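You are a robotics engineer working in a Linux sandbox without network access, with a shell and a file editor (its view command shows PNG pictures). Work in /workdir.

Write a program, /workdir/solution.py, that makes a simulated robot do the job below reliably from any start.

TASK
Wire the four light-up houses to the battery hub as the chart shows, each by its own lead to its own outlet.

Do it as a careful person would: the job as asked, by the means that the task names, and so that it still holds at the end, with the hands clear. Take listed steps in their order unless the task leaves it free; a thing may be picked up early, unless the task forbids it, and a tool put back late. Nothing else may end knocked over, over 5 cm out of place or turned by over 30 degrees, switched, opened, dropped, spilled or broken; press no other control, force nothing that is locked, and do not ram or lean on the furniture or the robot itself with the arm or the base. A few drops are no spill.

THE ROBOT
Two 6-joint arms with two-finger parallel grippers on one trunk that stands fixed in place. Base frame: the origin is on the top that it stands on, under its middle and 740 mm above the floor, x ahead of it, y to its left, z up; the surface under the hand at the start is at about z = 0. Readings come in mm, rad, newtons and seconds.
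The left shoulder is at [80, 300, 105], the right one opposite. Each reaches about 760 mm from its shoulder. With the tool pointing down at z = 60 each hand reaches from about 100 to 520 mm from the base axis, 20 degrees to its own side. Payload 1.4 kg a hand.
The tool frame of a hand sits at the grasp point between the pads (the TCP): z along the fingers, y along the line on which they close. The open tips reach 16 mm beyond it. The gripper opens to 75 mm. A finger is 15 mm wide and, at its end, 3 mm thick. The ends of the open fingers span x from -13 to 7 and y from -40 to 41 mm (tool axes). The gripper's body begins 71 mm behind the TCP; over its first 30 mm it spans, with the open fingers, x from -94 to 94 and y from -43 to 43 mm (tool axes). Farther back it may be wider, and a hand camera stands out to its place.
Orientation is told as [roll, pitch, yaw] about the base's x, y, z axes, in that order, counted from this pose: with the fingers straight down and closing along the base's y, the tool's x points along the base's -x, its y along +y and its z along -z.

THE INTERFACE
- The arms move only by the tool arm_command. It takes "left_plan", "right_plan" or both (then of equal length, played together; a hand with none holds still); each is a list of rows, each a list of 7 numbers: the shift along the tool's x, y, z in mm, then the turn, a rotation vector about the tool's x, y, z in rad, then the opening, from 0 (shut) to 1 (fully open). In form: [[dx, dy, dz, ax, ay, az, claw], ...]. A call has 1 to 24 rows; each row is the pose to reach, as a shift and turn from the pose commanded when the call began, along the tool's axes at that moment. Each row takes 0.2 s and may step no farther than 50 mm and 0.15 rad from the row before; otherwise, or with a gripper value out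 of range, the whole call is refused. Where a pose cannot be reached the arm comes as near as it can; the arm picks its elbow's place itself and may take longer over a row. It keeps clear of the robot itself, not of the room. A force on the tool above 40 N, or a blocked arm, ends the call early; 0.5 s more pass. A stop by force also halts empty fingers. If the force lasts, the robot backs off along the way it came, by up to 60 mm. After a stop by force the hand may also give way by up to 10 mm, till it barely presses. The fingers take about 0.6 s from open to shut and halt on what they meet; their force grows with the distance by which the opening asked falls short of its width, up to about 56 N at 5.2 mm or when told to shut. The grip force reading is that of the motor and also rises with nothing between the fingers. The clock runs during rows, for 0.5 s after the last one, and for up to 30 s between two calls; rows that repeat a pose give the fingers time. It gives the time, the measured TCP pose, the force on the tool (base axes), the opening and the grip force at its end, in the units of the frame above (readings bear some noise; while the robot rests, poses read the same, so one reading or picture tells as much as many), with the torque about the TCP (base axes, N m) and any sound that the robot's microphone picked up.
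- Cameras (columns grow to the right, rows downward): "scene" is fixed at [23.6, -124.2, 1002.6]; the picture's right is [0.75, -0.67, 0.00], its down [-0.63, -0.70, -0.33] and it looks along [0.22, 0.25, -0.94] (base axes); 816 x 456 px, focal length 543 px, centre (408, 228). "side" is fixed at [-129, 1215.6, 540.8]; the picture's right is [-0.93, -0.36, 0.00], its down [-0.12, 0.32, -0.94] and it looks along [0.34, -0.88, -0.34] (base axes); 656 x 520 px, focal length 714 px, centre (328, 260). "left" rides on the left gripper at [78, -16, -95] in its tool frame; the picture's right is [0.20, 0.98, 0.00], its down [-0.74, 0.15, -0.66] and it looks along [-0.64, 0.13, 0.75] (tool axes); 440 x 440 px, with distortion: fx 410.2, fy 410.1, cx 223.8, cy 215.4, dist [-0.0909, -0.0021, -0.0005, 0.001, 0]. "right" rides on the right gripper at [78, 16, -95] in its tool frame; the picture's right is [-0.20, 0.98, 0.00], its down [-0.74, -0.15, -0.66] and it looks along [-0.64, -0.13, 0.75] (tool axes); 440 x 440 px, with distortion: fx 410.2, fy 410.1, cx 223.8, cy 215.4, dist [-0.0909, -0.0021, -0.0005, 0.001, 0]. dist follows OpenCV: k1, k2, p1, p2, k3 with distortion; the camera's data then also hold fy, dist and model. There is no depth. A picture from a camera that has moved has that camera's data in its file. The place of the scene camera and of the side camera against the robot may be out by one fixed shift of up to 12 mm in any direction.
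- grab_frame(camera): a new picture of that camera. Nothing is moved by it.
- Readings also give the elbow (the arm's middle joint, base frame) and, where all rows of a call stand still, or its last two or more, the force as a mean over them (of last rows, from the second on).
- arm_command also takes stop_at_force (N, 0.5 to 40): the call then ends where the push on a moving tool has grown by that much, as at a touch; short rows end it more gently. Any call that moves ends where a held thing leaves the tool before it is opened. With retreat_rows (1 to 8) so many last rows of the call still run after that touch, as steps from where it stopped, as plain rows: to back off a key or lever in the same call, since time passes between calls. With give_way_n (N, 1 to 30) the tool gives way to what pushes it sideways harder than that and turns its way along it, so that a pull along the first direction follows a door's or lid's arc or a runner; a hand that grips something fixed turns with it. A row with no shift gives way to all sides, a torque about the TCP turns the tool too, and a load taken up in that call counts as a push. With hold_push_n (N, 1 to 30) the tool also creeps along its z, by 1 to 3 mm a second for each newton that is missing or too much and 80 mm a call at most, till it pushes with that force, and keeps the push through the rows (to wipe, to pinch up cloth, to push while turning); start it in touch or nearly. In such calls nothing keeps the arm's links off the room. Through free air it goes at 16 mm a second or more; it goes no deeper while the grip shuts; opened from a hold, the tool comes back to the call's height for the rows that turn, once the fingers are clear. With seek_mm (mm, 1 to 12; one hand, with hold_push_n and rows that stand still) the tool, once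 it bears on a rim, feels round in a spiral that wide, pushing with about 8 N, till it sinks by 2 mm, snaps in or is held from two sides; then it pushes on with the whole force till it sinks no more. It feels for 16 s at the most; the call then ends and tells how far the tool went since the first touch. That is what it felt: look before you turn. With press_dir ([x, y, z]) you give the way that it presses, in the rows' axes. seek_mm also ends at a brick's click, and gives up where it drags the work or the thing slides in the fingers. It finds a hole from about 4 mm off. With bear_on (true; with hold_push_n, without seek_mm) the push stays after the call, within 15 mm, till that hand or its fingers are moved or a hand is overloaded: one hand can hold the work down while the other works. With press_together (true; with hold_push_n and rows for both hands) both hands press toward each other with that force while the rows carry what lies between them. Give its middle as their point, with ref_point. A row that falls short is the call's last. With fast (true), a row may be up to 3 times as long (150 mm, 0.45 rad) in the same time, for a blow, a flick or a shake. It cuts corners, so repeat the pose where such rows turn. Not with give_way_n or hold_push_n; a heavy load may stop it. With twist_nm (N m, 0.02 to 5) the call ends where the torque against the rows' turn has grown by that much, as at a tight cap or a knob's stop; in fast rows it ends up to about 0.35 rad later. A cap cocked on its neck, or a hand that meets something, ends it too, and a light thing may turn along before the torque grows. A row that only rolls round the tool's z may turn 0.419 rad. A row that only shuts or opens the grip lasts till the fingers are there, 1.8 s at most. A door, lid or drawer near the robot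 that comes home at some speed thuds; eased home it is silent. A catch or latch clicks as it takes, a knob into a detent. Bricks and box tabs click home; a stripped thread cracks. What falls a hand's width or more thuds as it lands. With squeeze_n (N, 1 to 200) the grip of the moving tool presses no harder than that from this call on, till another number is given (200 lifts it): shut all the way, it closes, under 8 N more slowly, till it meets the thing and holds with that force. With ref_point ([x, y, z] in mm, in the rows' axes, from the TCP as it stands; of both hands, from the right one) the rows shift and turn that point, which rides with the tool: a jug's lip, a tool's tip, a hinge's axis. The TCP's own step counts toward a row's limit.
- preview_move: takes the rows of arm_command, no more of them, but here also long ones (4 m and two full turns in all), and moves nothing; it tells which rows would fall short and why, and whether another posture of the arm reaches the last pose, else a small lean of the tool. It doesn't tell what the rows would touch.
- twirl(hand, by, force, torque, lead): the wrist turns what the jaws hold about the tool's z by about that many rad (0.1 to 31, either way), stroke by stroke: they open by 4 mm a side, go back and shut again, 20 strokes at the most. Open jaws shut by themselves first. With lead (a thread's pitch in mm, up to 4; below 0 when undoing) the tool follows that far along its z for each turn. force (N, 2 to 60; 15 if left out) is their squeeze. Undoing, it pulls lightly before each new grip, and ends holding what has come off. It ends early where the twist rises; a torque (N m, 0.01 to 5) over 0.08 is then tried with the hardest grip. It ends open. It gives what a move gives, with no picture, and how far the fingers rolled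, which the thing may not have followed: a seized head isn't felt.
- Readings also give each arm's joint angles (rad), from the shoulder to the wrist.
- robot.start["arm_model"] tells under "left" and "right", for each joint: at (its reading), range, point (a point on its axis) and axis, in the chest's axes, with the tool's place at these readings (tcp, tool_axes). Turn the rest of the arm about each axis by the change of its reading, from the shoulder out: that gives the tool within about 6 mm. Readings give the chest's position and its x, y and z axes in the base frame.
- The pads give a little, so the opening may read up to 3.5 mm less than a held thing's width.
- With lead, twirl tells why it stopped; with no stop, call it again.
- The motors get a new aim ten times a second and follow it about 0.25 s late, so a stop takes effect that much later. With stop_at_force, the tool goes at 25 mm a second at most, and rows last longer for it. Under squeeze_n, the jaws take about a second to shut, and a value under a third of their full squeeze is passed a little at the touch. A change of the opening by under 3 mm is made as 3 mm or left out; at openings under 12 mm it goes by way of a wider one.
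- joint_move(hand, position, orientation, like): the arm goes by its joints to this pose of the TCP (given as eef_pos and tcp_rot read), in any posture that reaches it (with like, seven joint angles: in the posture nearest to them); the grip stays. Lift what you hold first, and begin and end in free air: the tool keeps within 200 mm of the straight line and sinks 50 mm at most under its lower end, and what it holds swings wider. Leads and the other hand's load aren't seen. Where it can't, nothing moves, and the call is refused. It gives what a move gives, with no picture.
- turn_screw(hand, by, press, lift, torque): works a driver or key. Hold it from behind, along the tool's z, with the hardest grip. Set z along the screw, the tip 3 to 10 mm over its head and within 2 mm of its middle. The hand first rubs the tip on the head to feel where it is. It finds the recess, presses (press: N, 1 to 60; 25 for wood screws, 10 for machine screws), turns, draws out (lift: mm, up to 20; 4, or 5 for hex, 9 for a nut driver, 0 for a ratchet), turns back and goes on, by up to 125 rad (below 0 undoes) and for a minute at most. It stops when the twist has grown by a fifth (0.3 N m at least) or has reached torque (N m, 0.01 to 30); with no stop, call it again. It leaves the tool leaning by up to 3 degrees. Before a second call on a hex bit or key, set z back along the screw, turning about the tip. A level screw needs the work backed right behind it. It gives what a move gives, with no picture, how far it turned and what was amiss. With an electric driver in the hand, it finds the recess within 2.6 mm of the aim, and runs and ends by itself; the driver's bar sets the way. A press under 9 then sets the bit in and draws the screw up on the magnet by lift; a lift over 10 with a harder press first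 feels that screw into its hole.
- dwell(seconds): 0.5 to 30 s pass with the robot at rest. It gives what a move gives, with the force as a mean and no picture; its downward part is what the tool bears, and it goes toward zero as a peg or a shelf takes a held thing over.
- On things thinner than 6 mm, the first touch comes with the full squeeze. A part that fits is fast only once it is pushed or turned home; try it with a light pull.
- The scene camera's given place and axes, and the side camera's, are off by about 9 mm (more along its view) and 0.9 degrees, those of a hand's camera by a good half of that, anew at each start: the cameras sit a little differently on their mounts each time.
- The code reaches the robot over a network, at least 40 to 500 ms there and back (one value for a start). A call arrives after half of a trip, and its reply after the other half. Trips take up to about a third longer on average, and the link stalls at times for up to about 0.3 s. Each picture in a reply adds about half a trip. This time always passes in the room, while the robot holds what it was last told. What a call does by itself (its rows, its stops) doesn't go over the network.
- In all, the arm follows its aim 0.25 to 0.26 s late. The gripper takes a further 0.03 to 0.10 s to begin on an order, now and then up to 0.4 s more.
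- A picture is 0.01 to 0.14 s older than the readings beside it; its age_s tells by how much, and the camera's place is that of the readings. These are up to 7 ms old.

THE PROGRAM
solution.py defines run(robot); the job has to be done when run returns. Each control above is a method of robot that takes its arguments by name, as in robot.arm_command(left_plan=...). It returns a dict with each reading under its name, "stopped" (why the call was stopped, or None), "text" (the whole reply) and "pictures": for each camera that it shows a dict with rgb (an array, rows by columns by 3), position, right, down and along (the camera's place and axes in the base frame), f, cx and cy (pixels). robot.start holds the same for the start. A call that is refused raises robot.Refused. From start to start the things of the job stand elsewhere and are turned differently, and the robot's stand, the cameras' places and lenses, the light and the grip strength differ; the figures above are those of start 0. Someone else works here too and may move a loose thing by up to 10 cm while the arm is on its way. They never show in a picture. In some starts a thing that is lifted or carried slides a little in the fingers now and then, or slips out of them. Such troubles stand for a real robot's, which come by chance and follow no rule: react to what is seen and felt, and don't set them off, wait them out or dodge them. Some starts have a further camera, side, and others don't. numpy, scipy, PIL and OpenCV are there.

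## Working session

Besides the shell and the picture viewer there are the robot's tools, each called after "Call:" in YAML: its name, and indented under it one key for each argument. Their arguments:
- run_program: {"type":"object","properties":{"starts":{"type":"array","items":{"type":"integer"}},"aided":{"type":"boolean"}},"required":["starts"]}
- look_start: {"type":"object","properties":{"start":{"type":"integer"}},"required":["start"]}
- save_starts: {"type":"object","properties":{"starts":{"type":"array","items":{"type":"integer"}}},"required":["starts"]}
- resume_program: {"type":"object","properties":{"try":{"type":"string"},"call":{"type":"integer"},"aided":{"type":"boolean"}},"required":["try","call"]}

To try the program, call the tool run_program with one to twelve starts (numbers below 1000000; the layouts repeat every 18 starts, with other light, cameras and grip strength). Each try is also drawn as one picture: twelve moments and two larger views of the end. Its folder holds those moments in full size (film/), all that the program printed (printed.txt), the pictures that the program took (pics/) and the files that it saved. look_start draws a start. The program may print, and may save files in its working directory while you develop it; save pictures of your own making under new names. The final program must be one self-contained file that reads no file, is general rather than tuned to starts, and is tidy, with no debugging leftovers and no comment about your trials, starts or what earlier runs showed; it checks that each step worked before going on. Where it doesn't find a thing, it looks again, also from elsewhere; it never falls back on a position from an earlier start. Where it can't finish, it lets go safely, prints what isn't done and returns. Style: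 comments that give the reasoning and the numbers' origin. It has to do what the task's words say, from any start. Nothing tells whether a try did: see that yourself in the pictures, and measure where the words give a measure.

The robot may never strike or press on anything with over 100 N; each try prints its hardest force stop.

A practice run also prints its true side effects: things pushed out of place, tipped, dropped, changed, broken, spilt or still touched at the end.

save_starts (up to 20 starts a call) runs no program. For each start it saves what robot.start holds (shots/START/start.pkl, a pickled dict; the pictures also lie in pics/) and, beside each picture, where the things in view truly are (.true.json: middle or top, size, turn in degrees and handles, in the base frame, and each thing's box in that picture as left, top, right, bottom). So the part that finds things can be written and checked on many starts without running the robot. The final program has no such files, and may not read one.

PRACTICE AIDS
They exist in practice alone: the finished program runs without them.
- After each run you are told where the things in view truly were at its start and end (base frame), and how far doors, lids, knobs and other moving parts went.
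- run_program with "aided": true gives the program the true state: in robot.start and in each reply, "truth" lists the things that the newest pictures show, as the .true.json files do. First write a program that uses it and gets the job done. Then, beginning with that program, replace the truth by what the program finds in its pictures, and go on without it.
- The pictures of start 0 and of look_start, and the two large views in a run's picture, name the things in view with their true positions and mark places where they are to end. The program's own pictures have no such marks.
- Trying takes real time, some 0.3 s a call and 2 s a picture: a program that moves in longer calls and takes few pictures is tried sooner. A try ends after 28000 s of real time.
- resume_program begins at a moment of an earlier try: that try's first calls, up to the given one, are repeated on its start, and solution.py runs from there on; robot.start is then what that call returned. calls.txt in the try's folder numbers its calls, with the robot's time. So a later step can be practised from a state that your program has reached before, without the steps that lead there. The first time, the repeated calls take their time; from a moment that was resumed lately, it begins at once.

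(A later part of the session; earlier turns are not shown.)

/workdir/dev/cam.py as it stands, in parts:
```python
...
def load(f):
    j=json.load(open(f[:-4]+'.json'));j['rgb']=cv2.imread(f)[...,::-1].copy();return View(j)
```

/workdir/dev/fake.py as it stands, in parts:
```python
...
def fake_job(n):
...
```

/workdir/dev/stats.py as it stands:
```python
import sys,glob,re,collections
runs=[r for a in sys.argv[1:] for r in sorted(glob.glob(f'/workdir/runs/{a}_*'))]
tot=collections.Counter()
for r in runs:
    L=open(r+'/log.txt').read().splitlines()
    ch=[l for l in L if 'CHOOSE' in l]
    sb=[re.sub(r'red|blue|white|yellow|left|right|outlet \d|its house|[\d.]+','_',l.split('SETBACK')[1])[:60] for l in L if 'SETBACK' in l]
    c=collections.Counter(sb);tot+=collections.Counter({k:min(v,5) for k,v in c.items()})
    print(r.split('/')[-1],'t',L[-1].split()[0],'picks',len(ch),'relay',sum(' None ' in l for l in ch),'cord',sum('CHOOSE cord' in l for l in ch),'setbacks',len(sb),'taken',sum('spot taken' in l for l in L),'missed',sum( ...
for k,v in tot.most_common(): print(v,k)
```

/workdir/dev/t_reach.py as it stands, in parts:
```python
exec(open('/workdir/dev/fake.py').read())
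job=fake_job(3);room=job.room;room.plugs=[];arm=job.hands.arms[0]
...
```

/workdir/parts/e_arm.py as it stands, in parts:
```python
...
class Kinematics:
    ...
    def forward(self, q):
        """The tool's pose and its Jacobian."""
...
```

```bash
cd /workdir && cp -r parts old/parts_028 && python3 dev/stats.py 028 2>&1 | tail -50; cat dev/brief.sh; grep -n "CHOOSE\|SETBACK\|NOTE\|lay at" runs/028_start40/log.txt | cut -c1-210 | head -150
```

```text
028_start14 t 955 picks 27 relay 11 cord 2 setbacks 9 taken 0 missed 2 hang 0 all eight plugs are home
028_start16 t 995 picks 23 relay 6 cord 1 setbacks 13 taken 0 missed 0 hang 0 all eight plugs are home
028_start39 t 858 picks 19 relay 11 cord 0 setbacks 4 taken 0 missed 0 hang 1 all eight plugs are home
028_start40 t 1525 picks 43 relay 7 cord 3 setbacks 32 taken 0 missed 1 hang 1 not done: blue lead to outlet 2, blue le
028_start41 t 908 picks 21 relay 11 cord 2 setbacks 5 taken 1 missed 0 hang 0 all eight plugs are home
028_start42 t 1085 picks 22 relay 8 cord 1 setbacks 8 taken 1 missed 0 hang 1 all eight plugs are home
028_start43 t 1009 picks 17 relay 8 cord 0 setbacks 2 taken 0 missed 0 hang 0 all eight plugs are home
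028_start44 t 925 picks 20 relay 7 cord 2 setbacks 6 taken 0 missed 2 hang 0 all eight plugs are home
27  the _ plug is no longer where it was
8  the fingers do not get down by the _ plug
7  the _ lead lies over its own plug
5  the _ arm was held up: row _ (row _: the arm would meet the
4  the _ plug is not home in _
2  in look the _ arm was held up: row _ (row _: the arm would 
1  the _ plug did not find _
1  the _ plug is not held well: the fingers are _ mm apart
1  there is no place to lay the _ plug
1  no hand can get at the _ cord
1  another cord hangs on the _ plug
1  a socket could not be made out
1  the _ plug needs another grip
1  the _ arm was held up: stopped in row _ (_ hand): the force
#!/bin/bash
# brief.sh run [from-time [to-time]]
awk -v a=${2:-0} -v b=${3:-99999} '$1>=a && $1<=b' runs/$1/log.txt | grep -e CHOOSE -e SETBACK -e inspect -e 'lay at' -e 'pushed [^3]' -e 'pushed 3[^0]' -e NOTE -e follow | sed 's/turned False //; s/lean 0 //; s/open 34 //; s/shift 0.0 //; s/tilt 0.5 //; s/  */ /g' | cut -c1-130 | uniq -f2
61:   99 v17  NOTE orders [('wyrb', 8.3), ('ywrb', 9.0), ('wryb', 10.1), ('rwyb', 11.2)]
62:   99 v17  CHOOSE blue [251. 231.   9] -101 left tilt 0.5 turned False lean 0 open 34 None 4.1
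78:  121 v25    lay at [180.  160.    7.5] 0
87:  142 v27  CHOOSE red [387.  58.   9] 88 right tilt 0.5 turned False lean -0.15 open 26 None 5.0
101:  171 v34    lay at [340.  -80.    7.5] 86
110:  189 v36  CHOOSE red [347.  84.   6] 85 right tilt 0.5 turned False lean 0 open 34 None 4.0
120:  205 v41    lay at [200.  -100.     7.5] 103
128:  226 v43  CHOOSE white [277.  71.   8] -103 left tilt 0.5 turned False lean 0 open 34 its house 1.7
158:  287 v55  CHOOSE white [230.  57.   9] -103 left tilt 0.5 turned False lean 0 open 34 outlet 3 2.1
163:  294 v56  SETBACK the white plug is no longer where it was
164:  294 v56  CHOOSE white [249. 103.  10] -120 left tilt 0.5 turned False lean 0 open 34 outlet 3 2.0
195:  342 v70  NOTE orders [('yrb', 0.2), ('ryb', 2.0), ('ybr', 7.2), ('rby', 8.2)]
196:  342 v70  CHOOSE yellow [264. -42.   9] 116 right tilt 0.5 turned False lean 0 open 34 outlet 1 2.2
238:  405 v90  NOTE missed [1.4 -2.5  2.9]
256:  428 v98  CHOOSE yellow [218. -52.   9] 125 right tilt 0.5 turned False lean 0 open 34 None 4.4
268:  455 v104 NOTE hanging {'red'} 6
270:  462 v105   lay at [240.  -20.    7.5] -17
280:  487 v108 CHOOSE yellow [238.  -3.   1] -22 left tilt 0.5 turned False lean 0 open 34 its house 2.4
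284:  501 v109 SETBACK the yellow plug is no longer where it was
289:  506 v110 CHOOSE yellow [238. -20.   1] -20 left tilt 0.5 turned False lean 0 open 34 its house 2.2
292:  511 v111 SETBACK the yellow plug is no longer where it was
297:  516 v112 CHOOSE yellow [238. -14.   8] -20 left tilt 0.5 turned False lean -0.15 open 26 its house 3.8
300:  520 v113 SETBACK the yellow plug is no longer where it was
312:  530 v116 CHOOSE cord yellow end [212. -10.   3] at [187. -26.   3] to [220.  -140.     7.5] left tilt 0.3 turned False lean 0 open 17
326:  549 v123 SETBACK the fingers do not get down by the yellow plug
327:  554 v123 CHOOSE yellow [238. -17.   7] -21 left tilt 0.5 turned False lean -0.3 open 26 its house 4.5
360:  614 v139 NOTE orders [('rb', 0.0), ('br', 4.6)]
361:  614 v139 CHOOSE red [329. -58.   7] 84 right tilt 0.5 turned False lean 0 open 34 outlet 4 1.2
365:  626 v140 NOTE cords [11. 12] landing 0
382:  643 v148 SETBACK the fingers do not get down by the red plug
386:  651 v149 CHOOSE red [314. -50.   5] 94 right tilt 0.5 turned False lean 0 open 34 outlet 4 1.1
389:  654 v150 NOTE cords [11. 12] landing 0
423:  703 v167 CHOOSE red [198. -82.  13] 152 right tilt 0.5 turned False lean 0 open 34 None 4.5
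426:  714 v168 SETBACK the red plug is no longer where it was
427:  714 v168 CHOOSE red [229. -42.   9] 142 right tilt 0.5 turned False lean 0 open 34 None 4.3
442:  730 v176   lay at [240.  -20.    7.5] -17
446:  748 v178 CHOOSE red [248. -18.  11] 68 right tilt 0.5 turned False lean 0 open 34 None 4.3
456:  762 v183   lay at [240.  -100.     7.5] -34
460:  780 v185 CHOOSE red [232. -78.   9] 15 left tilt 0.5 turned False lean 0.15 open 26 its house 4.5
464:  794 v186 NOTE cords [10. 11] landing -5
492:  842 v200 NOTE orders [('b', 0.0)]
493:  842 v200 CHOOSE blue [202. 212.   8] -9 left tilt 0.5 turned False lean 0.15 open 26 outlet 2 3.4
498:  854 v202 SETBACK the left arm was held up: row 4 (row 4: the arm would meet the robot's body; short by 4.0 mm and 0.0 rad)
502:  861 v203 CHOOSE blue [202. 202.   8] -11 left tilt 0.5 turned False lean 0 open 34 outlet 2 2.4
507:  870 v205 SETBACK the left arm was held up: row 3 (row 3: the arm would meet the robot's body; short by 4.0 mm and 0.0 rad)
511:  882 v206 CHOOSE blue [200. 202.   8] -11 left tilt 0.5 turned False lean 0 open 26 outlet 2 3.0
516:  895 v208 SETBACK the left arm was held up: row 3 (row 3: the arm would meet the robot's body; short by 4.0 mm and 0.0 rad)
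520:  905 v209 CHOOSE blue [202. 201.   7] -11 left tilt 0.5 turned False lean 0 open 34 outlet 2 3.6
525:  917 v211 SETBACK the left arm was held up: row 4 (row 4: the arm would meet the robot's body; short by 5.0 mm and 0.0 rad)
533:  937 v213 CHOOSE cord blue end [174. 216.   3] at [150. 220.   3] to [220.  360.    7.5] left tilt -0.2 turned True lean 0 open 17
546:  960 v219 SETBACK the fingers do not get down by the blue plug
547:  965 v219 CHOOSE blue [199. 207.   9] -13 left tilt 0.5 turned False lean 0.15 open 26 outlet 2 3.8
552:  974 v221 SETBACK the left arm was held up: row 2 (row 2: the arm would meet the robot's body; short by 7.0 mm and 0.017 rad)
556:  985 v222 CHOOSE blue [201. 201.   8] -11 left tilt 0.5 turned False lean 0 open 34 outlet 2 3.8
561:  998 v224 SETBACK the left arm was held up: row 4 (row 4: the arm would meet the robot's body; short by 6.0 mm and 0.0 rad)
565: 1005 v225 CHOOSE blue [202. 202.   8] -12 left tilt 0.5 turned False lean 0.15 open 26 outlet 2 5.7
570: 1014 v227 SETBACK the left arm was held up: row 2 (row 2: the arm would meet the robot's body; short by 4.0 mm and 0.0 rad)
574: 1024 v228 CHOOSE blue [202. 201.   7] -11 left tilt 0.5 turned False lean 0.3 open 26 outlet 2 4.3
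579: 1036 v230 SETBACK the left arm was held up: row 3 (row 3: the arm would meet the robot's body; short by 6.0 mm and 0.0 rad)
583: 1046 v231 NOTE orders [('b', 0.0)]
584: 1046 v231 CHOOSE blue [202. 201.   8] -11 left tilt 0.5 turned False lean 0 open 34 outlet 2 2.4
589: 1058 v233 SETBACK the left arm was held up: row 3 (row 3: the arm would meet the robot's body; short by 5.0 mm and 0.0 rad)
593: 1065 v234 CHOOSE blue [203. 202.   7] -11 left tilt 0.5 turned False lean 0 open 34 outlet 2 2.4
598: 1074 v236 SETBACK the left arm was held up: row 3 (row 3: the arm would meet the robot's body; short by 4.0 mm and 0.0 rad)
602: 1086 v237 CHOOSE blue [200. 202.   8] -11 left tilt 0.5 turned False lean 0 open 34 outlet 2 2.5
607: 1100 v239 SETBACK the left arm was held up: row 3 (row 3: the arm would meet the robot's body; short by 6.0 mm and 0.0 rad)
611: 1110 v240 CHOOSE blue [202. 201.   8] -11 left tilt 0.5 turned False lean 0.3 open 26 outlet 2 4.3
618: 1124 v243 SETBACK the left arm was held up: row 2 (row 2: the arm would meet the robot's body; short by 4.0 mm and 0.0 rad)
667: 1274 v258 SETBACK no hand can get at the blue cord
668: 1274 v258 CHOOSE blue [202. 202.   9] -11 left tilt 0.5 turned False lean 0.3 open 26 outlet 2 4.7
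673: 1286 v260 SETBACK the left arm was held up: row 2 (row 2: the arm would meet the robot's body; short by 4.0 mm and 0.0 rad)
677: 1296 v261 CHOOSE blue [201. 201.   8] -11 left tilt 0.5 turned False lean 0.3 open 26 outlet 2 4.3
682: 1308 v263 SETBACK the left arm was held up: row 3 (row 3: the arm would meet the robot's body; short by 4.0 mm and 0.0 rad)
686: 1316 v264 CHOOSE blue [203. 202.   8] -12 left tilt 0.5 turned False lean 0 open 34 outlet 2 3.9
691: 1325 v266 SETBACK the left arm was held up: row 3 (row 3: the arm would meet the robot's body; short by 3.0 mm and 0.0 rad)
695: 1336 v267 CHOOSE blue [201. 201.   7] -11 left tilt 0.5 turned False lean 0 open 26 outlet 2 3.0
700: 1347 v269 SETBACK the left arm was held up: row 3 (row 3: the arm would meet the robot's body; short by 4.0 mm and 0.0 rad)
704: 1358 v270 NOTE orders [('b', 0.0)]
705: 1358 v270 CHOOSE blue [201. 200.   8] -12 left tilt 0.5 turned False lean 0 open 34 outlet 2 2.4
710: 1370 v272 SETBACK the left arm was held up: row 4 (row 4: the arm would meet the robot's body; short by 6.0 mm and 0.0 rad)
714: 1377 v273 CHOOSE blue [203. 202.   8] -11 left tilt 0.5 turned False lean 0 open 34 outlet 2 2.4
719: 1386 v275 SETBACK the left arm was held up: row 3 (row 3: the arm would meet the robot's body; short by 7.0 mm and 0.0 rad)
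723: 1397 v276 CHOOSE blue [201. 201.   8] -12 left tilt 0.5 turned False lean 0 open 34 outlet 2 3.1
728: 1410 v278 SETBACK the left arm was held up: row 3 (row 3: the arm would meet the robot's body; short by 4.0 mm and 0.0 rad)
732: 1420 v279 CHOOSE blue [202. 200.   7] -12 left tilt 0.5 turned False lean 0 open 26 outlet 2 4.5
737: 1432 v281 SETBACK the left arm was held up: row 3 (row 3: the arm would meet the robot's body; short by 4.0 mm and 0.0 rad)
745: 1451 v283 CHOOSE cord blue end [174. 216.   3] at [151. 220.   3] to [220.  360.    7.5] left tilt -0.2 turned True lean 0 open 17
758: 1474 v289 SETBACK the fingers do not get down by the blue plug
759: 1480 v289 CHOOSE blue [199. 206.   9] -14 left tilt 0.5 turned False lean 0.15 open 26 outlet 2 4.9
766: 1491 v292 SETBACK the left arm was held up: row 2 (row 2: the arm would meet the robot's body; short by 5.0 mm and 0.0 rad)
770: 1502 v293 CHOOSE blue [202. 200.   7] -11 left tilt 0.5 turned False lean 0.3 open 26 outlet 2 5.2
775: 1514 v295 SETBACK the left arm was held up: row 2 (row 2: the arm would meet the robot's body; short by 6.0 mm and 0.0 rad)
```

View /workdir/runs/028_start40/film.png

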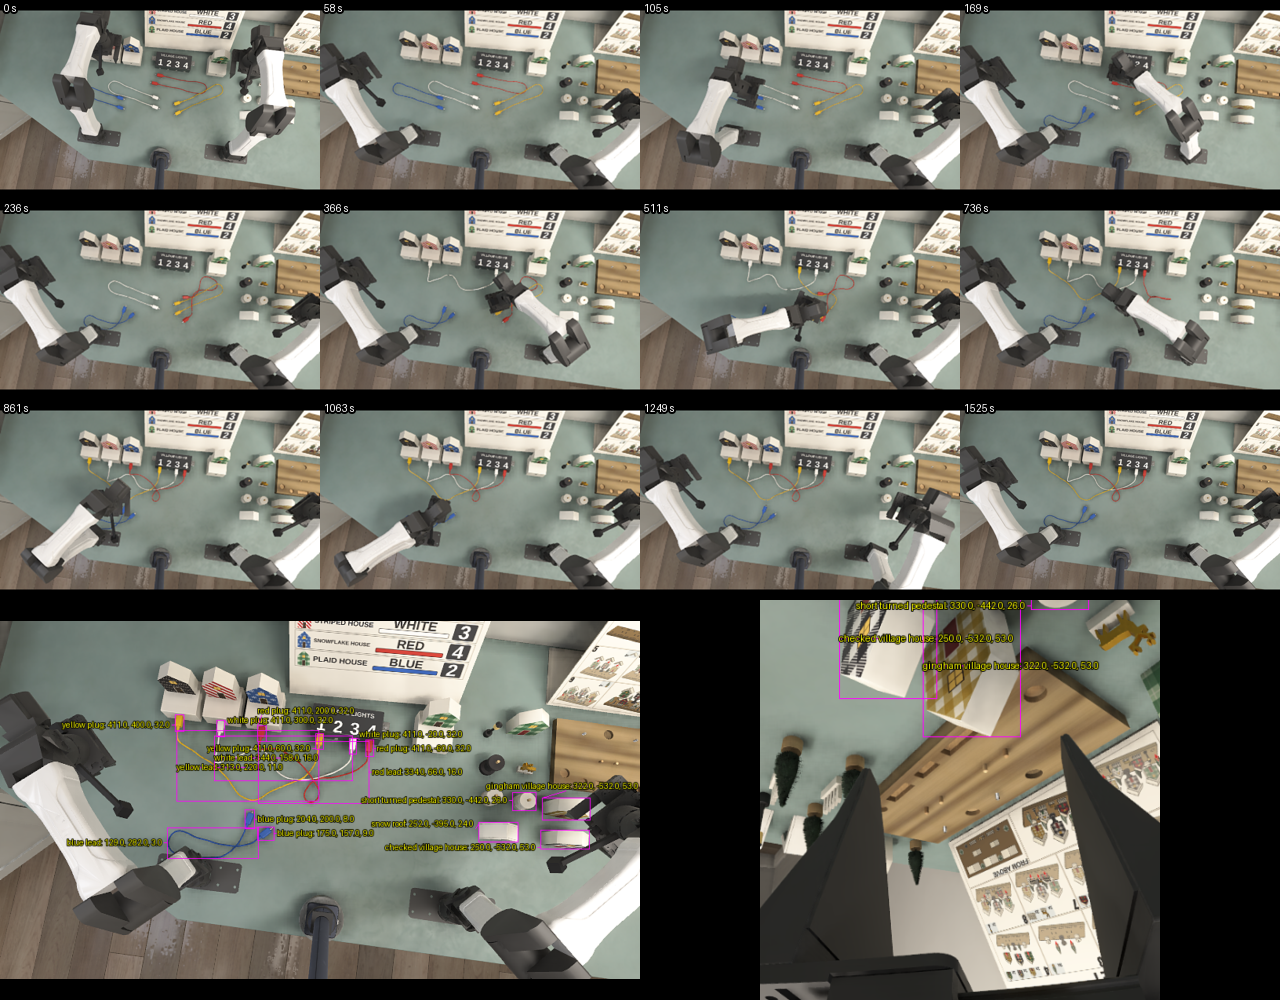

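```bash
cd /workdir && cat dev/build.py dev/x_debug.py; sed -n 488,548p runs/028_start40/log.txt | cut -c1-200; grep -rh "held up" runs/02[5-8]*/log.txt | sed 's/^ *[0-9]* v[0-9]* *//; s/[0-9.]\+/_/g' | sort | uniq -c; grep -rl preview_move runs/*/calls.txt | head
```

```text
import glob,sys,re
s=''.join(open(f).read() for f in sorted(glob.glob('/workdir/parts/*.py')))
if len(sys.argv)==1: s=''.join(l for l in s.splitlines(True) if not re.match(r'\s*log\(',l) and '# DEBUG' not in l)
for f in sys.argv[1:]: s+='\n\n'+open(f).read()
open('/workdir/solution.py','w').write(s.rstrip()+'\n')
compile(s,'solution.py','exec')
import pickle,time
np.set_printoptions(suppress=True,precision=2,linewidth=250)
LOG=open('log.txt','w');CLOCK=[0.0];NV=[0];VF=open('views.pkl','wb')
def log(*a,when=True):
    if when:
        s=' '.join(str(x) for x in a).replace('array','').replace('np.float64','').replace('np.int64','')
        for _ in range(4): s=s.replace('  ]',']').replace('[ ','[').replace(',  ',', ').replace('., ',',').replace('.]',']').replace('([','[').replace('])',']')
        LOG.write(f"{CLOCK[0]:5.0f} v{NV[0]-1:<3} {s}\n");LOG.flush()
def show(p): return f"{p.p.round(1)} {np.degrees(rotvec(p.R)).round(1)}"
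_look,_take=Arm.look,Arm.take
def look(self):
    v=_look(self);NV[0]+=1
    pickle.dump((f"{NV[0]-1} {self.side[0]} t{CLOCK[0]:.0f}",v.rgb.clip(0,255).astype(np.uint8),v.pose.p,v.pose.R,v.tool.p,v.tool.R,v.f,v.c,v.dist,float(self.width)),VF);VF.flush()
    return v
def take(self,r):
    CLOCK[0]=r['clock'];_take(self,r)
Arm.look,Arm.take=look,take
  837 v199     sight [424.6 203.3  -0.3] [0.3 -0.3  1. ] 0.97 144
  837 v199    tip [10.4  0.2 -0.1] [-0.  -0.1 -0.3]
  842 v200     sight [423.7 201.3   0.1] [0.1 -0.3  0.5] 1.0 172
  842 v200   inspect red its house [1.1  0.2 -0.5] [0.5 -0.2 -0.1] support 1.0 85 inside 1.0
  842 v200 NOTE orders [('b', 0.0)]
  842 v200 CHOOSE blue [202. 212.   8] -9 left tilt 0.5 turned False lean 0.15 open 26 outlet 2 3.4
  848 v200   travel left 2 legs to [180. 213.  65] miss [-0.5 -1.   0.9]
  848 v201    note blue [[176,160,11], -41, 0.95, 77), [202,202,10], -11, 0.94, 67)]
  850 v202      fit [203.  202.7   9.2] -11 0.97 70
  850 v202    down 19 0 miss [1.5  0.3 -0.3] [0.4 -0.9 -0.2]
  854 v202 SETBACK the left arm was held up: row 4 (row 4: the arm would meet the robot's body; short by 4.0 mm and 0.0 rad)
  861 v202   travel left 1 legs to [176. 209. 136] miss [-0.1 -0.1  0.7]
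  861 v203  hunt blue [200.  220.    7.5] True
  861 v203    note blue [[202,202, 8], -11, 0.96, 70), [177,161, 8], -42, 0.75, 53)]
  861 v203 CHOOSE blue [202. 202.   8] -11 left tilt 0.5 turned False lean 0 open 34 outlet 2 2.4
  864 v203   travel left 1 legs to [180. 206.  63] miss [-1.7  1.5  1. ]
  864 v204    note blue [[177,160,10], -41, 0.97, 72), [204,202, 8], -12, 0.95, 64)]
  867 v205      fit [204.8 202.1   8.1] -11 0.97 69
  867 v205    down 19 0 miss [2.4  0.4 -0.2] [0.3 -0.4  0.7]
  870 v205 SETBACK the left arm was held up: row 3 (row 3: the arm would meet the robot's body; short by 4.0 mm and 0.0 rad)
  882 v205   travel left 2 legs to [182. 220. 136] miss [-0.7  0.6  0.6]
  882 v206  hunt blue [200.  200.    7.5] True
  882 v206    note blue [[175,160, 9], -40, 0.99, 62), [200,202, 8], -11, 0.98, 74)]
  882 v206 CHOOSE blue [200. 202.   8] -11 left tilt 0.5 turned False lean 0 open 26 outlet 2 3.0
  889 v206   travel left 2 legs to [178. 206.  65] miss [-2.7  1.4 -0.4]
  889 v207    note blue [[178,160,11], -41, 0.97, 70), [204,202, 9], -11, 0.96, 64)]
  892 v208      fit [204.7 202.    8.2] -11 0.97 69
  892 v208    down 19 0 miss [2.3  0.1 -1.8] [0.5 -0.3  0.6]
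  895 v208 SETBACK the left arm was held up: row 3 (row 3: the arm would meet the robot's body; short by 4.0 mm and 0.0 rad)
  905 v208   travel left 2 legs to [177. 213. 136] miss [-2.3 -0.4  0.3]
  905 v209  hunt blue [200.  200.    7.5] True
  905 v209    note blue [[202,201, 7], -11, 0.97, 72), [176,159, 7], -40, 0.97, 64)]
  905 v209 CHOOSE blue [202. 201.   7] -11 left tilt 0.5 turned False lean 0 open 34 outlet 2 3.6
  911 v209   travel left 2 legs to [180. 205.  63] miss [-0.2  0.1  0.6]
  911 v210    note blue [[178,160,10], -41, 0.96, 74), [204,202, 9], -11, 0.93, 63)]
  914 v211      fit [203.9 202.1   8.6] -11 0.92 71
  914 v211    down 19 0 miss [1.2  0.1 -0.6] [0.3 -0.7  0.1]
  917 v211 SETBACK the left arm was held up: row 4 (row 4: the arm would meet the robot's body; short by 5.0 mm and 0.0 rad)
  925 v211   travel left 1 legs to [175. 190. 136] miss [0.5 -1.1  0.2]
  925 v212  hunt blue [200.  200.    7.5] True
  925 v212    note blue [[202,202, 7], -12, 0.95, 71), [176,160, 9], -41, 0.89, 74)]
  929 v212   travel left 1 legs to [250. 470. 200] miss [-2.5  2.   0.5]
  937 v212   travel right 1 legs to [144. 144. 152] miss [3.7 6.8 3.1]
  937 v213    note blue [[199,207, 9], -13, 0.94, 75), [173,165,11], -43, 0.87, 50)]
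  937 v213  follow blue 37 [96. 384.   3] False
  937 v213 CHOOSE cord blue end [174. 216.   3] at [150. 220.   3] to [220.  360.    7.5] left tilt -0.2 turned True lean 0 open 17
  945 v213   travel right 1 legs to [250. -470.  200] miss [-4.8  0.4  0.3]
  951 v213   travel left 2 legs to [159. 218.  57] miss [-0.2  1.8 -0.1]
  953 v215      cord [148.7 214.8   3. ] 163 0.95
  953 v215    down 19 0 miss [-1.1 -0.6  0.2] [-0.1  0.1  0.1]
  955 v216      cord [149.  215.6   3. ] 163 0.96
  955 v216    down 0 0 miss [-2.6  1.3 -6. ] [0.4  0.6 -0. ]
  956 v217      cord [148.6 214.5   3. ] 163 0.94
  956 v217    down 0.0 0 miss [-2.6  1.  -5.9] [-0.   0.7  0.1]
  958 v218      cord [148.7 214.8   3. ] 163 0.97
  958 v218    down 0.0 0 miss [-2.6  1.1 -5.7] [0.2 0.7 0.3]
  960 v219      cord [148.7 214.8   3. ] 157 0.94
  960 v219    down 0.0 0 miss [-2.6  0.7 -5.6] [-0.   0.7 -3.4]
  960 v219 SETBACK the fingers do not get down by the blue plug
  965 v219 CHOOSE blue [199. 207.   9] -13 left tilt 0.5 turned False lean 0.15 open 26 outlet 2 3.8
  969 v219   travel left 1 legs to [177. 210.  66] miss [0.7 -0.7 -3.9]
      2 SETBACK in look the left arm was held up: row _ (row _: the arm would meet the robot's body; short by _ mm and _ rad)
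      3 SETBACK in look the right arm was held up: stopped in row _ (right hand): the force on the tool passed its limit at _ N (the readings are from after the stop); the commanded pose is now the measured one
     22 SETBACK the left arm was held up: row _ (row _: the arm would meet the robot's body; short by _ mm and _ rad)
      3 SETBACK the left arm was held up: stopped in row _ (left hand): the force on the tool passed its limit at _ N (the readings are from after the stop); the commanded pose is now the measured one
      1 SETBACK the right arm was held up: stopped in row _ (right hand): the force on the tool passed its limit at _ N (the readings are from after the stop); the commanded pose is now the measured one
runs/002_start0/calls.txt
runs/019_start20/calls.txt
runs/019_start21/calls.txt
runs/019_start25/calls.txt
runs/019_start3/calls.txt
runs/020_start3/calls.txt
```

```bash
cd /workdir && grep -n "def hand_points" -B2 -A28 parts/*.py | cut -d- -f3- | head -70; grep -n "force on the tool" -B30 -A12 runs/028_start44/log.txt | cut -c1-200
```

```text
parts/c_shapes.py:79:def hand_points(mount, width):
    """Points on the edges of a hand, in its tool frame: the fingers with the
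    beak that stands out ahead of them, the body, the wrist and the camera."""
    finger = strung([(-10, 5, -11), (-45, 28, -55), (-94, 28, -55), (-94, 0, -52), (-70, 8, -44), (-47, 5, -33),
                     (-10.7, 1, 10.8), (-2.8, 0, 16), (7, 2.9, 16), (7, 7.6, -11), (7, 22.8, -47), (2, 28, -55),
                     (-45, 28, -55)]) + Y * width / 2
    body = strung([(8, 0, -71), (8, 43, -71), (-94, 43, -71), (-94, 0, -71), (-80, 35, -130), (-140, 35, -130),
                   (-140, 35, -200), (-90, 45, -270), (-10, 45, -270), (-12, 35, -85)], 15)
    camera = np.vstack([mount.at(box((-13, -13, -26), (13, 13, 0))), strung([mount.p - 12 * Z, (-12, 0, -110)], 15)])
    return np.vstack([finger, finger * [1, -1, 1], body, body * [1, -1, 1], camera])


def finger_shape(width):
    parts = finger_parts(width)

    def shape(view, pose):
        groups = []
        for k, part in enumerate(parts):
            points, normal = silhouette(view, pose, part, 2, [parts[(k + 2) % 4]])
            groups.append((points[points[:, 2] > -32], -normal[points[:, 2] > -32], darker))
        return groups
    return shape


# The digits printed on the hub and the chart, 100 high: x, y of their outlines.
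DIGITS = {
    1: [[36, 0, 36, 15, 13, 15, 13, 100, -5, 100, -30, 84, -30, 68, -6, 83, -6, 15, -31, 15, -31, 0]],
    2: [[35, 0, 35, 16, -12, 16, -4, 26, 23, 50, 31, 63, 33, 71, 32, 82, 29, 89, 21, 96, 9, 101, -10, 101,
         -21, 96, -29, 89, -35, 73, -14, 72, -10, 82, 0, 86, 10, 82, 13, 71, 7, 60, -19, 36, -31, 22,
427-  611 v168    tip [-5.5 -0.4 -1.1] [0.1 -0.   0.2]
428-  612 v169     sight [423.    0.1   0.8] [0.4  0.1 -0. ] 0.97 273
429-  612 v169    tip [-4.9 -1.2 -1. ] [0.1 -0.   0. ]
430-  616 v170     sight [425.3  -1.7   0.3] [0.3 -0.1 -0.3] 1.0 223
431-  616 v170    tip [4.2  0.1 -0.3] [-0.4  0.4  0.5]
432-  620 v170    pushed 30
433-  620 v171     sight [423.6  -0.4   0.3] [0.3  0.1 -0.1] 1.0 229
434-  620 v171    tip [10.8  0.1 -0.4] [-0.   0.1  0.3]
435-  625 v172     sight [422.2   2.8   1.6] [0.5 0.  0.2] 1.0 284
436-  625 v172   inspect yellow outlet 1 [0.1 0.1 0.5] [1.3 -0.4 -0. ] support 1.0 88 inside 1.0
437-  625 v172 CHOOSE yellow [199. -27.   9] 65 right tilt 0.5 turned False lean 0.3 open 26 None 8.7
438-  632 v172   travel right 2 legs to [194. -49.  68] miss [0.4 -1.8 -0.2]
439-  632 v173    note yellow [[196,-18,10], 54, 0.95, 65)]
440-  632 v173    note blue [[185,-4, 6], -127, 0.66, 75)]
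441-  635 v174      fit [195.5 -17.7   9.4] 54 0.98 75
442-  635 v174    down 19 0 miss [-0.9  3.9  1.1] [-0.3 -0.9 -0.4]
443-  636 v175      fit [196.1 -17.5  10.2] 54 0.98 74
444-  636 v175    down 19.0 0 miss [0.5 3.7 2. ] [-0.1 -0.5 -0. ]
445-  638 v176      fit [196.1 -17.6  10.1] 54 0.98 75
446-  638 v176    down 19.0 0 miss [0.  3.4 1.5] [-0.1 -0.2 -0.1]
447-  639 v177      fit [196.1 -17.3  10.3] 54 0.98 75
448-  639 v177    down 19.0 0 miss [-1.3  1.6  0.2] [-0.   0.2 -0.2]
449-  641 v178      fit [195.9 -17.5   8.9] 54 0.96 73
450-  641 v178    down 0 0 miss [0.1  1.3 -4.2] [-0.2  0.2 -0.1]
451-  642 v179      fit [195.8 -17.6   9.1] 54 0.97 74
452-  642 v179    down 0.0 0 miss [-1.1  0.8 -4.4] [-0.3  0.4  0.2]
453-  644 v180      fit [195.5 -17.8   8.8] 54 0.97 75
454-  644 v180    down 0.0 0 miss [-1.5  0.5 -4.3] [-0.3  0.6  0.1]
455-  645 v181      fit [195.8 -17.6   8.6] 54 0.97 75
456-  645 v181    down 0.0 0 miss [-1.7  0.5 -4.4] [-0.4  0.7  0. ]
457:  646 v181 SETBACK the right arm was held up: stopped in row 1 (right hand): the force on the tool passed its limit at 44 N (the readings are from after the stop); the commanded pose is now the me
458-  655 v181   travel right 1 legs to [195. -51. 136] miss [1.7 -2.1 -1.1]
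459-  655 v182  hunt yellow [200.  -20.    7.5] True
460-  655 v182    note yellow [[195,-8, 9], 62, 0.97, 66)]
461-  655 v182    note blue [[189,158, 9], -154, 0.94, 50), [167,22, 9], -149, 0.89, 73)]
462-  655 v182 CHOOSE yellow [195.  -8.   9] 62 right tilt 0.5 turned False lean 0 open 34 None 4.5
463-  658 v182   travel right 1 legs to [184. -28.  65] miss [0.1 -1.2 -1.1]
464-  658 v183    note yellow [[192,-9,11], 62, 0.98, 67)]
465-  658 v183    note blue [[166,24, 9], -152, 0.91, 94)]
466-  658 v183 NOTE cords [10. 11. 20] landing -5
467-  660 v184      fit [191.7  -7.8  10.3] 62 0.97 70
468-  660 v184    down 19 -5 miss [1.4 -0.   1.2] [-0.5 -0.8 -0.3]
469-  662 v185      fit [192.4  -7.9   9.9] 62 0.91 74
```

```bash
cd /workdir && grep -h preview_move runs/002_start0/calls.txt | head -5 | cut -c1-600; grep -h preview_move runs/019_start20/calls.txt | head -5 | cut -c1-600;  grep -n -i "preview" runs/002_start0/printed.txt | head -5 | cut -c1-700; grep -rn "preview" old/*/ dev/*.py | head -10 | cut -c1-250
```

```text
11 16.9 s preview_move
147 235.4 s preview_move
148 235.5 s preview_move
dev/x_lag.py:25:    print(robot.preview_move(left_plan=[[0,0,-10,0,0,0,1]]))
dev/x_lag.py:27:    r=robot.preview_move(left_plan=[[*g.p,*rotvec(g.R),1]]);print(r)
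dev/x_self.py:7:        return robot.preview_move(**{arm.side+'_plan':[[float(v) for v in (*s.p,*rotvec(s.R),1)] for s in st]})
dev/x_self.py:33:        print(arm.pose.p.round(),'preview back:',prev(arm,[home])['text'][:200])
```

```bash
cd /workdir && cat dev/x_self.py; grep -l "preview back" runs/*/printed.txt; for f in $(grep -l "preview back" runs/*/printed.txt); do cut -c1-420 $f | head -50; done
```

```text
import pickle
def log(*a,when=True): pass
def run(robot):
    rng=np.random.default_rng(1);room=Room();hands=Hands(robot,room);D=[];shown=0
    def prev(arm,poses):
        st=[arm.aim.inv()@p for p in poses]
        return robot.preview_move(**{arm.side+'_plan':[[float(v) for v in (*s.p,*rotvec(s.R),1)] for s in st]})
    def parked(arm):
        s=np.sign(arm.kin.base[1]);return hand_pose(arm.kin.base+[150,200*s,200],.9*s,.35)
    for arm in hands.arms:
        arm.move(Pose(arm.pose.p+[-30,0,20],rot(-Y*.25)@arm.pose.R));arm.move(parked(arm));print(arm.side,arm.pose.p-parked(arm).p,arm.q)
    for arm in hands.arms:
        s=np.sign(arm.kin.base[1]);n=0
        arm.move(hand_pose(arm.kin.base+[270,-150*s,150],-.3*s,.3))
        while n<260:
            g=hand_pose([rng.uniform(70,330),s*rng.uniform(-260,620),rng.uniform(20,150)],0,0);h=arm.kin.bearing(g.p)+rng.uniform(-1.7,1.7)
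            g=hand_pose(g.p,h,rng.choice([0,.15,.3,.5]))
            q,r=arm.kin.solve(g)
            if r<.05: continue
            try: route=arm.kin.route(arm.pose,arm.q,g,200)
            except Trouble: continue
            n+=1;idx=np.unique(np.linspace(1,len(route)-1,12).round().astype(int))
            r=prev(arm,[arm.told.forward(route[k])[0] for k in idx]);D.append((arm.side,route[idx],r['text']))
            if 'every' not in r['text'] and shown<1 and s>0: shown+=1;print(r)
        arm.move(parked(arm))
    pickle.dump(D,open('self.pkl','wb'))
    arm=hands.arms[0];arm.move(hand_pose(arm.kin.base+[270,-150,150],-.3,.3))
    bad=[d for d in D if d[0]=='left' and 'body' in d[2] and arm.told.forward(d[1][-1])[0].p[2]>110 and arm.told.forward(d[1][-1])[0].p[1]<50]
    for d in bad[:4]:
        home=hand_pose(arm.kin.base+[270,-150,150],-.3,.3)
        try: arm.move(arm.told.forward(d[1][-1])[0]);print('no stop')
        except Trouble as t: print(t)
        print(arm.pose.p.round(),'preview back:',prev(arm,[home])['text'][:200])
        try: arm.move(home);print('moved back')
        except Trouble as t:
            print(t)
            try:
                r=robot.joint_move(hand='left',position=[float(v) for v in home.p],orientation=[float(v) for v in Rotation.from_matrix(home.R@TOOL_DOWN.T).as_euler('xyz')])
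                arm.take(r);arm.aim=arm.read;print('joint_move',r['stopped'],arm.pose.p-home.p)
            except robot.Refused as e: print('refused',e)
```

```bash
cd /workdir && ls runs | sed 's/_start.*//' | sort -u | tr '\n' ' '; find . -name self.pkl; ls runs/018* runs/021* runs/022* 2>/dev/null | head -30; tail -5 runs/019_start20/printed.txt | cut -c1-400
```

```text
002 003 004 005 006 007 008 009 010 011 012 013 014 015 016 017 018 019 020 021 022 023 024 025 026 027 028 ./runs/020_start3/self.pkl
runs/018_start20:
film
film.png
pics
printed.txt
solution.py

runs/018_start21:
calls.txt
film
film.png
pics
printed.txt
solution.py

runs/018_start25:
calls.txt
film
film.png
pics
printed.txt
solution.py

runs/018_start3:
calls.txt
film
film.png
pics
printed.txt
solution.py
{'stopped': None, 'text': 'every row is in reach', 'every row is in reach': '', 'pictures': {}}
{'stopped': None, 'text': 'every row is in reach', 'every row is in reach': '', 'pictures': {}}
```

```bash
cd /workdir && cut -c1-500 runs/020_start3/printed.txt | head -30; cat dev/fake.py; cat > dev/t_self.py <<'EOF'
exec(open('/workdir/dev/fake.py').read())
import pickle,re,collections
job=fake_job(3);D=pickle.load(open('/workdir/runs/020_start3/self.pkl','rb'))
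print(collections.Counter(re.sub(r'[0-9.]+','_',d[2])[:150] for d in D).most_common(12))
for side,route,text in D:
    if 'body' in text:
        arm=job.hands.arms[side=='right'];p=arm.told.forward(route[-1])[0]
        print(side,route[-1].round(2),p.p.round(),text[:130])
EOF
python3 dev/t_self.py | head -70
```

```text
left [-1.80005891 -0.20013792 -0.79937486] [-0.93314845 -0.19828762  1.70202163  1.29094832  1.56182926 -0.0302586 ]
right [ 0.80021778 -0.50003655 -0.99982376] [-0.92939966 -0.19443886  1.7005649   1.2848585   1.55697324 -0.03225548]
{'stopped': None, 'text': "left hand would fall short: row 9, 10, 11, 12 (row 9: the arm would meet the robot's body; short by 28.0 mm and 0.087 rad; no clear posture reaches the last pose from here; it does with the tool turned by [-0.175, -0.192, -0.035] rad about the base axes)", 'left hand would fall short': "row 9, 10, 11, 12 (row 9: the arm would meet the robot's body; short by 28.0 mm and 0.087 rad; no clear posture reaches the last pose from here; it does with the tool turned by [-0.175,
exec(open('/workdir/dev/lib.py').read())
exec(open('/workdir/dev/layouts.py').read().split('\n',1)[1].split("if __name__")[0])
class FakeRobot:
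    def __init__(s,n): s.start=pickle.load(open(f'/workdir/shots/{n}/start.pkl','rb'))
HUBY={0:100,2:50,11:50,14:290}
def fake_job(n):
    job=Job(FakeRobot(n));room=job.room;hy=HUBY.get(n,0)
    room.hub=Fixture(hub_shape);room.hub.pose=Pose([425,hy,0])
    for c,dy,num in (('red',200,4),('white',300,3),('yellow',400,1),('blue',-210,2)):
        h=Fixture(house_shape);h.pose=Pose([425,hy+dy,0]);room.houses.append(h)
        room.sockets+=[Socket(f'outlet {num}',room.hub,outlet(num),c),Socket('its house',h,Z*SOCKET_Z,c)]
    room.span=(hy-325,hy+515)
    T=layout(n)
    for t in T:
        if t['name'].endswith('plug'):
            c=t['name'].split()[0];L=[l for l in T if l['name']==c+' lead']
            if not L: continue
            K=np.array(L[0]['corners']);p=np.array(t['centre']);k=K[np.linalg.norm(K-p,axis=1).argmin()];d=p-k
            if norm(d)>30: d=p-np.array(L[0]['centre'])
            if all(norm(q.pose.p-p)>5 for q in room.plugs): room.plugs.append(Plug(c,level([p[0],p[1],7.5],np.arctan2(d[1],d[0]))))
    for l in T:
        if l['name'].endswith('lead'):
            K=np.array(l['corners']);pts=strung(np.vstack([K,K[:1]]),3)
            room.cords[l['name'].split()[0]][np.linalg.norm(room.cells[:,None,:2]-pts[:,:2],axis=2).min(axis=1)<4]=1
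    return job
[('every row is in reach', 466), ("right hand would fall short: row _, _, _ (row _: the arm would meet the robot's body; short by _ mm and _ rad; no clear posture reaches the last pose ", 9), ("left hand would fall short: row _, _, _ (row _: the arm would meet the robot's body; short by _ mm and _ rad; no clear posture reaches the last pose f", 8), ("left hand would fall short: row _, _ (row _: the arm would meet the robot's body; short by _ mm and _ rad; no clear posture reaches the last pose from", 6), ("right hand would fall short: row _, _, _, _ (row _: the arm would meet the robot's body; short by _ mm and _ rad; no clear posture reaches the last po", 5), ("right hand would fall short: row _, _ (row _: the arm would meet the robot's body; short by _ mm and _ rad; no clear posture reaches the last pose fro", 5), ("left hand would fall short: row _, _, _, _ (row _: the arm would meet the robot's body; short by _ mm and _ rad; no clear posture reaches the last pos", 4), ("right hand would fall short: row _, _, _, _, _ (row _: the arm would meet the robot's body; short by _ mm and _ rad; no clear posture reaches the last", 4), ("left hand would fall short: row _, _, _, _, _ (row _: the arm would meet the robot's body; short by _ mm and _ rad; no clear posture reaches the last ", 2), ("right hand would fall short: row _, _, _, _, _, _ (row _: the arm would meet the robot's body; short by _ mm and _ rad; another posture of the arm rea", 2), ("right hand would fall short: row _ (row _: the arm would meet the robot's body; short by _ mm and _ rad; no clear posture reaches the last pose from h", 2), ('left hand would fall short: row _ (row _: joint _ at its end (_ is at the shoulder); short by _ mm and _ rad; another posture of the arm reaches the l', 1)]
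left [-1.32 -0.65  2.39  1.28  1.5  -0.49] [ 77. 403.  90.] left hand would fall short: row 9, 10, 11, 12 (row 9: the arm would meet the robot's body; short by 28.0 mm and 0.087 rad; no clea
left [ 0.97 -0.63  2.63  0.68  1.37 -0.37] [149. 139.  37.] left hand would fall short: row 7, 8, 9 (row 7: the arm would meet the robot's body; short by 19.0 mm and 0.105 rad; no clear post
left [ 1.54 -0.72  2.45  1.37  1.43 -1.3 ] [ 80. 205.  80.] left hand would fall short: row 10, 11, 12 (row 10: the arm would meet the robot's body; short by 16.0 mm and 0.157 rad; no clear 
left [ 1.29 -0.58  2.52  1.12  1.28 -1.29] [ 90. 170.  48.] left hand would fall short: row 10, 11, 12 (row 10: the arm would meet the robot's body; short by 10.0 mm and 0.087 rad; no clear 
left [-0.07 -0.82  2.52  1.17  1.45 -0.41] [164. 305.  70.] left hand would fall short: row 7, 8, 9, 10 (row 7: the arm would meet the robot's body; short by 28.0 mm and 0.0 rad; no clear po
left [ 1.44 -0.75  2.55  0.84  1.52 -0.09] [ 77. 133.  68.] left hand would fall short: row 8, 9, 10, 11 (row 8: the arm would meet the robot's body; short by 33.0 mm and 0.157 rad; no clear
left [ 0.58 -0.64  2.44  1.34  1.57  1.16] [120. 213.  79.] left hand would fall short: row 8, 9 (row 8: the arm would meet the robot's body; short by 14.0 mm and 0.052 rad; no clear posture
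left [ 1.45  0.72  1.07  1.29  1.07 -1.46] [  76. -156.   67.] left hand would fall short: row 11, 12 (row 11: the arm would meet the robot's body; short by 7.0 mm and 0.035 rad; no clear postu
left [-0.24 -0.35  2.45  1.04  1.57 -0.29] [182. 343.  40.] left hand would fall short: row 8, 9, 10, 11 (row 8: the arm would meet the robot's body; short by 17.0 mm and 0.017 rad; no clear
left [ 0.13 -0.4   2.42  0.98  1.53 -0.3 ] [216. 286.  53.] left hand would fall short: row 7, 8 (row 7: the arm would meet the robot's body; short by 11.0 mm and 0.017 rad; no clear posture
left [ 0.28 -0.67  2.41  1.37  1.42 -1.4 ] [168. 288.  85.] left hand would fall short: row 11, 12 (row 11: the arm would meet the robot's body; short by 11.0 mm and 0.07 rad; no clear postu
left [-0.72 -0.58  2.45  1.27  1.57 -0.49] [112. 374.  71.] left hand would fall short: row 8, 9, 10, 11, 12 (row 8: the arm would meet the robot's body; short by 23.0 mm and 0.052 rad; no c
left [-0.1  -0.66  2.4   1.48  2.07  1.73] [153. 350.  90.] left hand would fall short: row 10, 11, 12 (row 10: the arm would meet the robot's body; short by 4.0 mm and 0.035 rad; no clear p
left [-0.48 -0.87  2.55  1.39  1.07 -1.44] [148. 299.  66.] left hand would fall short: row 10, 11, 12 (row 10: the arm would meet the robot's body; short by 10.0 mm and 0.035 rad; no clear 
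left [ 0.52 -0.62  2.4   1.37  1.57 -0.12] [127. 268.  89.] left hand would fall short: row 8, 9, 10 (row 8: the arm would meet the robot's body; short by 20.0 mm and 0.035 rad; no clear pos
left [-0.31 -0.55  2.62  1.07  1.57 -1.22] [152. 373.  25.] left hand would fall short: row 10, 11, 12 (row 10: the arm would meet the robot's body; short by 37.0 mm and 0.087 rad; no clear 
left [-0.6  -0.4   2.37  1.17  1.57 -0.52] [153. 390.  68.] left hand would fall short: row 10, 11, 12 (row 10: the arm would meet the robot's body; short by 23.0 mm and 0.035 rad; another p
left [ 0.25 -1.17  2.51  1.36  1.8   0.44] [132. 302.  89.] left hand would fall short: row 11, 12 (row 11: the arm would meet the robot's body; short by 7.0 mm and 0.017 rad; no clear postu
left [-1.61 -0.41  2.41  0.94  1.11 -1.14] [ 90. 494.  61.] left hand would fall short: row 7, 8, 9, 10, 11, 12 (row 7: the arm would meet the robot's body; short by 35.0 mm and 0.07 rad; an
left [-0.75 -0.52  2.52  1.14  1.57  0.14] [132. 359.  46.] left hand would fall short: row 10, 11, 12 (row 10: the arm would meet the robot's body; short by 5.0 mm and 0.017 rad; no clear p
left [ 0.73 -0.42  2.36  1.05  1.56 -0.05] [177. 197.  69.] left hand would fall short: row 8 (row 8: the arm would meet the robot's body; short by 9.0 mm and 0.017 rad; no clear posture rea
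left [-1.53 -0.4   2.52  1.02  1.57  0.36] [ 80. 416.  31.] left hand would fall short: row 8, 9, 10, 11, 12 (row 8: the arm would meet the robot's body; short by 36.0 mm and 0.192 rad; no c
left [ 1.58  0.21  1.79  1.14  1.42 -1.55] [ 75. -24.  70.] left hand would fall short: row 11, 12 (row 11: the arm would meet the robot's body; short by 16.0 mm and 0.14 rad; no clear postu
right [-1.26 -0.41  2.44  0.96  1.58  0.07] [ 108. -446.   49.] right hand would fall short: row 9, 10, 11, 12 (row 9: the arm would meet the robot's body; short by 21.0 mm and 0.087 rad; no cle
right [ 0.07 -0.83  2.42  1.32  1.38 -0.66] [ 153. -289.   95.] right hand would fall short: row 7, 8, 9 (row 7: the arm would meet the robot's body; short by 18.0 mm and 0.035 rad; no clear pos
right [ 1.62  0.02  2.08  1.04  1.57 -0.53] [ 71. -70.  56.] right hand would fall short: row 9, 10, 11 (row 9: the arm would meet the robot's body; short by 4.0 mm and 0.035 rad; no clear po
right [-1.5  -0.33  2.37  0.82  1.16 -0.93] [ 110. -521.   61.] right hand would fall short: row 7, 8, 9, 10, 11, 12 (row 7: the arm would meet the robot's body; short by 45.0 mm and 0.087 rad; 
right [ 0.68 -0.93  2.54  1.04  1.47 -0.19] [ 156. -211.   80.] right hand would fall short: row 7, 8, 9, 10 (row 7: the arm would meet the robot's body; short by 16.0 mm and 0.052 rad; no clear
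right [-0.25 -0.74  2.51  0.87  1.58  0.02] [ 225. -343.   77.] right hand would fall short: row 7, 8, 9 (row 7: the arm would meet the robot's body; short by 6.0 mm and 0.017 rad; no clear post
right [ 0.79 -0.45  2.4   1.2   1.57 -0.44] [ 155. -232.   68.] right hand would fall short: row 8, 9 (row 8: the arm would meet the robot's body; short by 6.0 mm and 0.035 rad; no clear posture
right [ 1.37 -0.46  2.51  1.09  1.57 -1.12] [ 125. -182.   42.] right hand would fall short: row 11, 12 (row 11: the arm would meet the robot's body; short by 11.0 mm and 0.105 rad; no clear pos
right [ 1.08 -0.64  2.6   1.19  1.57  0.44] [  77. -228.   39.] right hand would fall short: row 9, 10, 11 (row 9: the arm would meet the robot's body; short by 13.0 mm and 0.017 rad; no clear p
right [-0.58 -0.61  2.35  1.4   1.57  1.05] [ 163. -322.   98.] right hand would fall short: row 10, 11 (row 10: the arm would meet the robot's body; short by 11.0 mm and 0.087 rad; no clear pos
right [-0.56 -0.92  2.68  1.09  1.56 -0.04] [ 136. -348.   36.] right hand would fall short: row 9, 10, 11, 12 (row 9: the arm would meet the robot's body; short by 27.0 mm and 0.07 rad; no clea
right [ 1.43 -0.63  2.62  0.86  1.49 -0.26] [  77. -160.   31.] right hand would fall short: row 7, 8, 9, 10, 11 (row 7: the arm would meet the robot's body; short by 13.0 mm and 0.07 rad; no cl
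right [ 0.57 -1.11  2.68  1.17  1.26 -0.63] [ 121. -230.   48.] right hand would fall short: row 7, 8, 9, 10, 11 (row 7: the arm would meet the robot's body; short by 26.0 mm and 0.105 rad; no c
right [1.43 0.38 1.63 1.13 1.57 0.96] [72. 41. 61.] right hand would fall short: row 10, 11, 12 (row 10: the arm would meet the robot's body; short by 7.0 mm and 0.0 rad; no clear po
right [ 0.29 -0.89  2.63  1.46  2.07  1.69] [ 127. -323.   49.] right hand would fall short: row 9, 10, 11, 12 (row 9: the arm would meet the robot's body; short by 23.0 mm and 0.14 rad; no clea
right [-0.51 -0.73  2.55  1.31  1.57 -0.6 ] [ 100. -351.   58.] right hand would fall short: row 7, 8, 9, 10, 11, 12 (row 7: the arm would meet the robot's body; short by 11.0 mm and 0.017 rad; 
right [-0.91 -0.65  2.3   1.39  1.46 -0.79] [ 112. -389.  111.] right hand would fall short: row 11, 12 (row 11: the arm would meet the robot's body; short by 6.0 mm and 0.0 rad; no clear postur
right [1.43 0.15 1.85 0.98 1.83 1.  ] [112.  20.  73.] right hand would fall short: row 10, 11 (row 10: the arm would meet the robot's body; short by 11.0 mm and 0.0 rad; no clear postu
right [ 1.27 -0.53  2.6   0.94  1.5  -0.5 ] [ 105. -185.   25.] right hand would fall short: row 7, 8, 9, 10 (row 7: the arm would meet the robot's body; short by 10.0 mm and 0.052 rad; no clear
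right [ 0.81 -0.66  2.26  1.47  1.44 -1.07] [ 141. -239.  121.] right hand would fall short: row 12 (row 12: the arm would meet the robot's body; short by 7.0 mm and 0.052 rad; no clear posture 
right [-1.38 -0.51  2.49  0.71  1.34 -0.45] [ 119. -500.   59.] right hand would fall short: row 7, 8, 9, 10, 11, 12 (row 7: the arm would meet the robot's body; short by 14.0 mm and 0.035 rad; 
right [ 1.2  -0.34  2.46  1.02  1.57 -0.32] [ 120. -183.   37.] right hand would fall short: row 8, 9, 10 (row 8: the arm would meet the robot's body; short by 19.0 mm and 0.105 rad; no clear po
right [ 0.26 -0.87  2.65  1.22  1.09 -1.27] [ 138. -238.   43.] right hand would fall short: row 10, 11, 12 (row 10: the arm would meet the robot's body; short by 21.0 mm and 0.105 rad; no clear
right [ 0.34 -0.37  2.32  1.19  1.57 -0.04] [ 184. -258.   75.] right hand would fall short: row 8 (row 8: the arm would meet the robot's body; short by 5.0 mm and 0.0 rad; no clear posture reac
right [-0.91 -0.67  2.38  1.35  1.7   0.97] [ 135. -371.   92.] right hand would fall short: row 10, 11, 12 (row 10: the arm would meet the robot's body; short by 38.0 mm and 0.279 rad; no clear
right [ 0.88 -0.69  2.57  1.15  1.08 -1.36] [ 105. -182.   49.] right hand would fall short: row 10, 11, 12 (row 10: the arm would meet the robot's body; short by 5.0 mm and 0.035 rad; no clear 
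right [-0.2  -1.02  2.75  0.92  1.51 -0.11] [ 180. -319.   31.] right hand would fall short: row 7, 8, 9, 10, 11 (row 7: the arm would meet the robot's body; short by 13.0 mm and 0.017 rad; no c
right [-1.43 -0.6   2.6   1.14  1.57  0.44] [  89. -375.   34.] right hand would fall short: row 8, 9, 10, 11, 12 (row 8: the arm would meet the robot's body; short by 29.0 mm and 0.175 rad; no 
```

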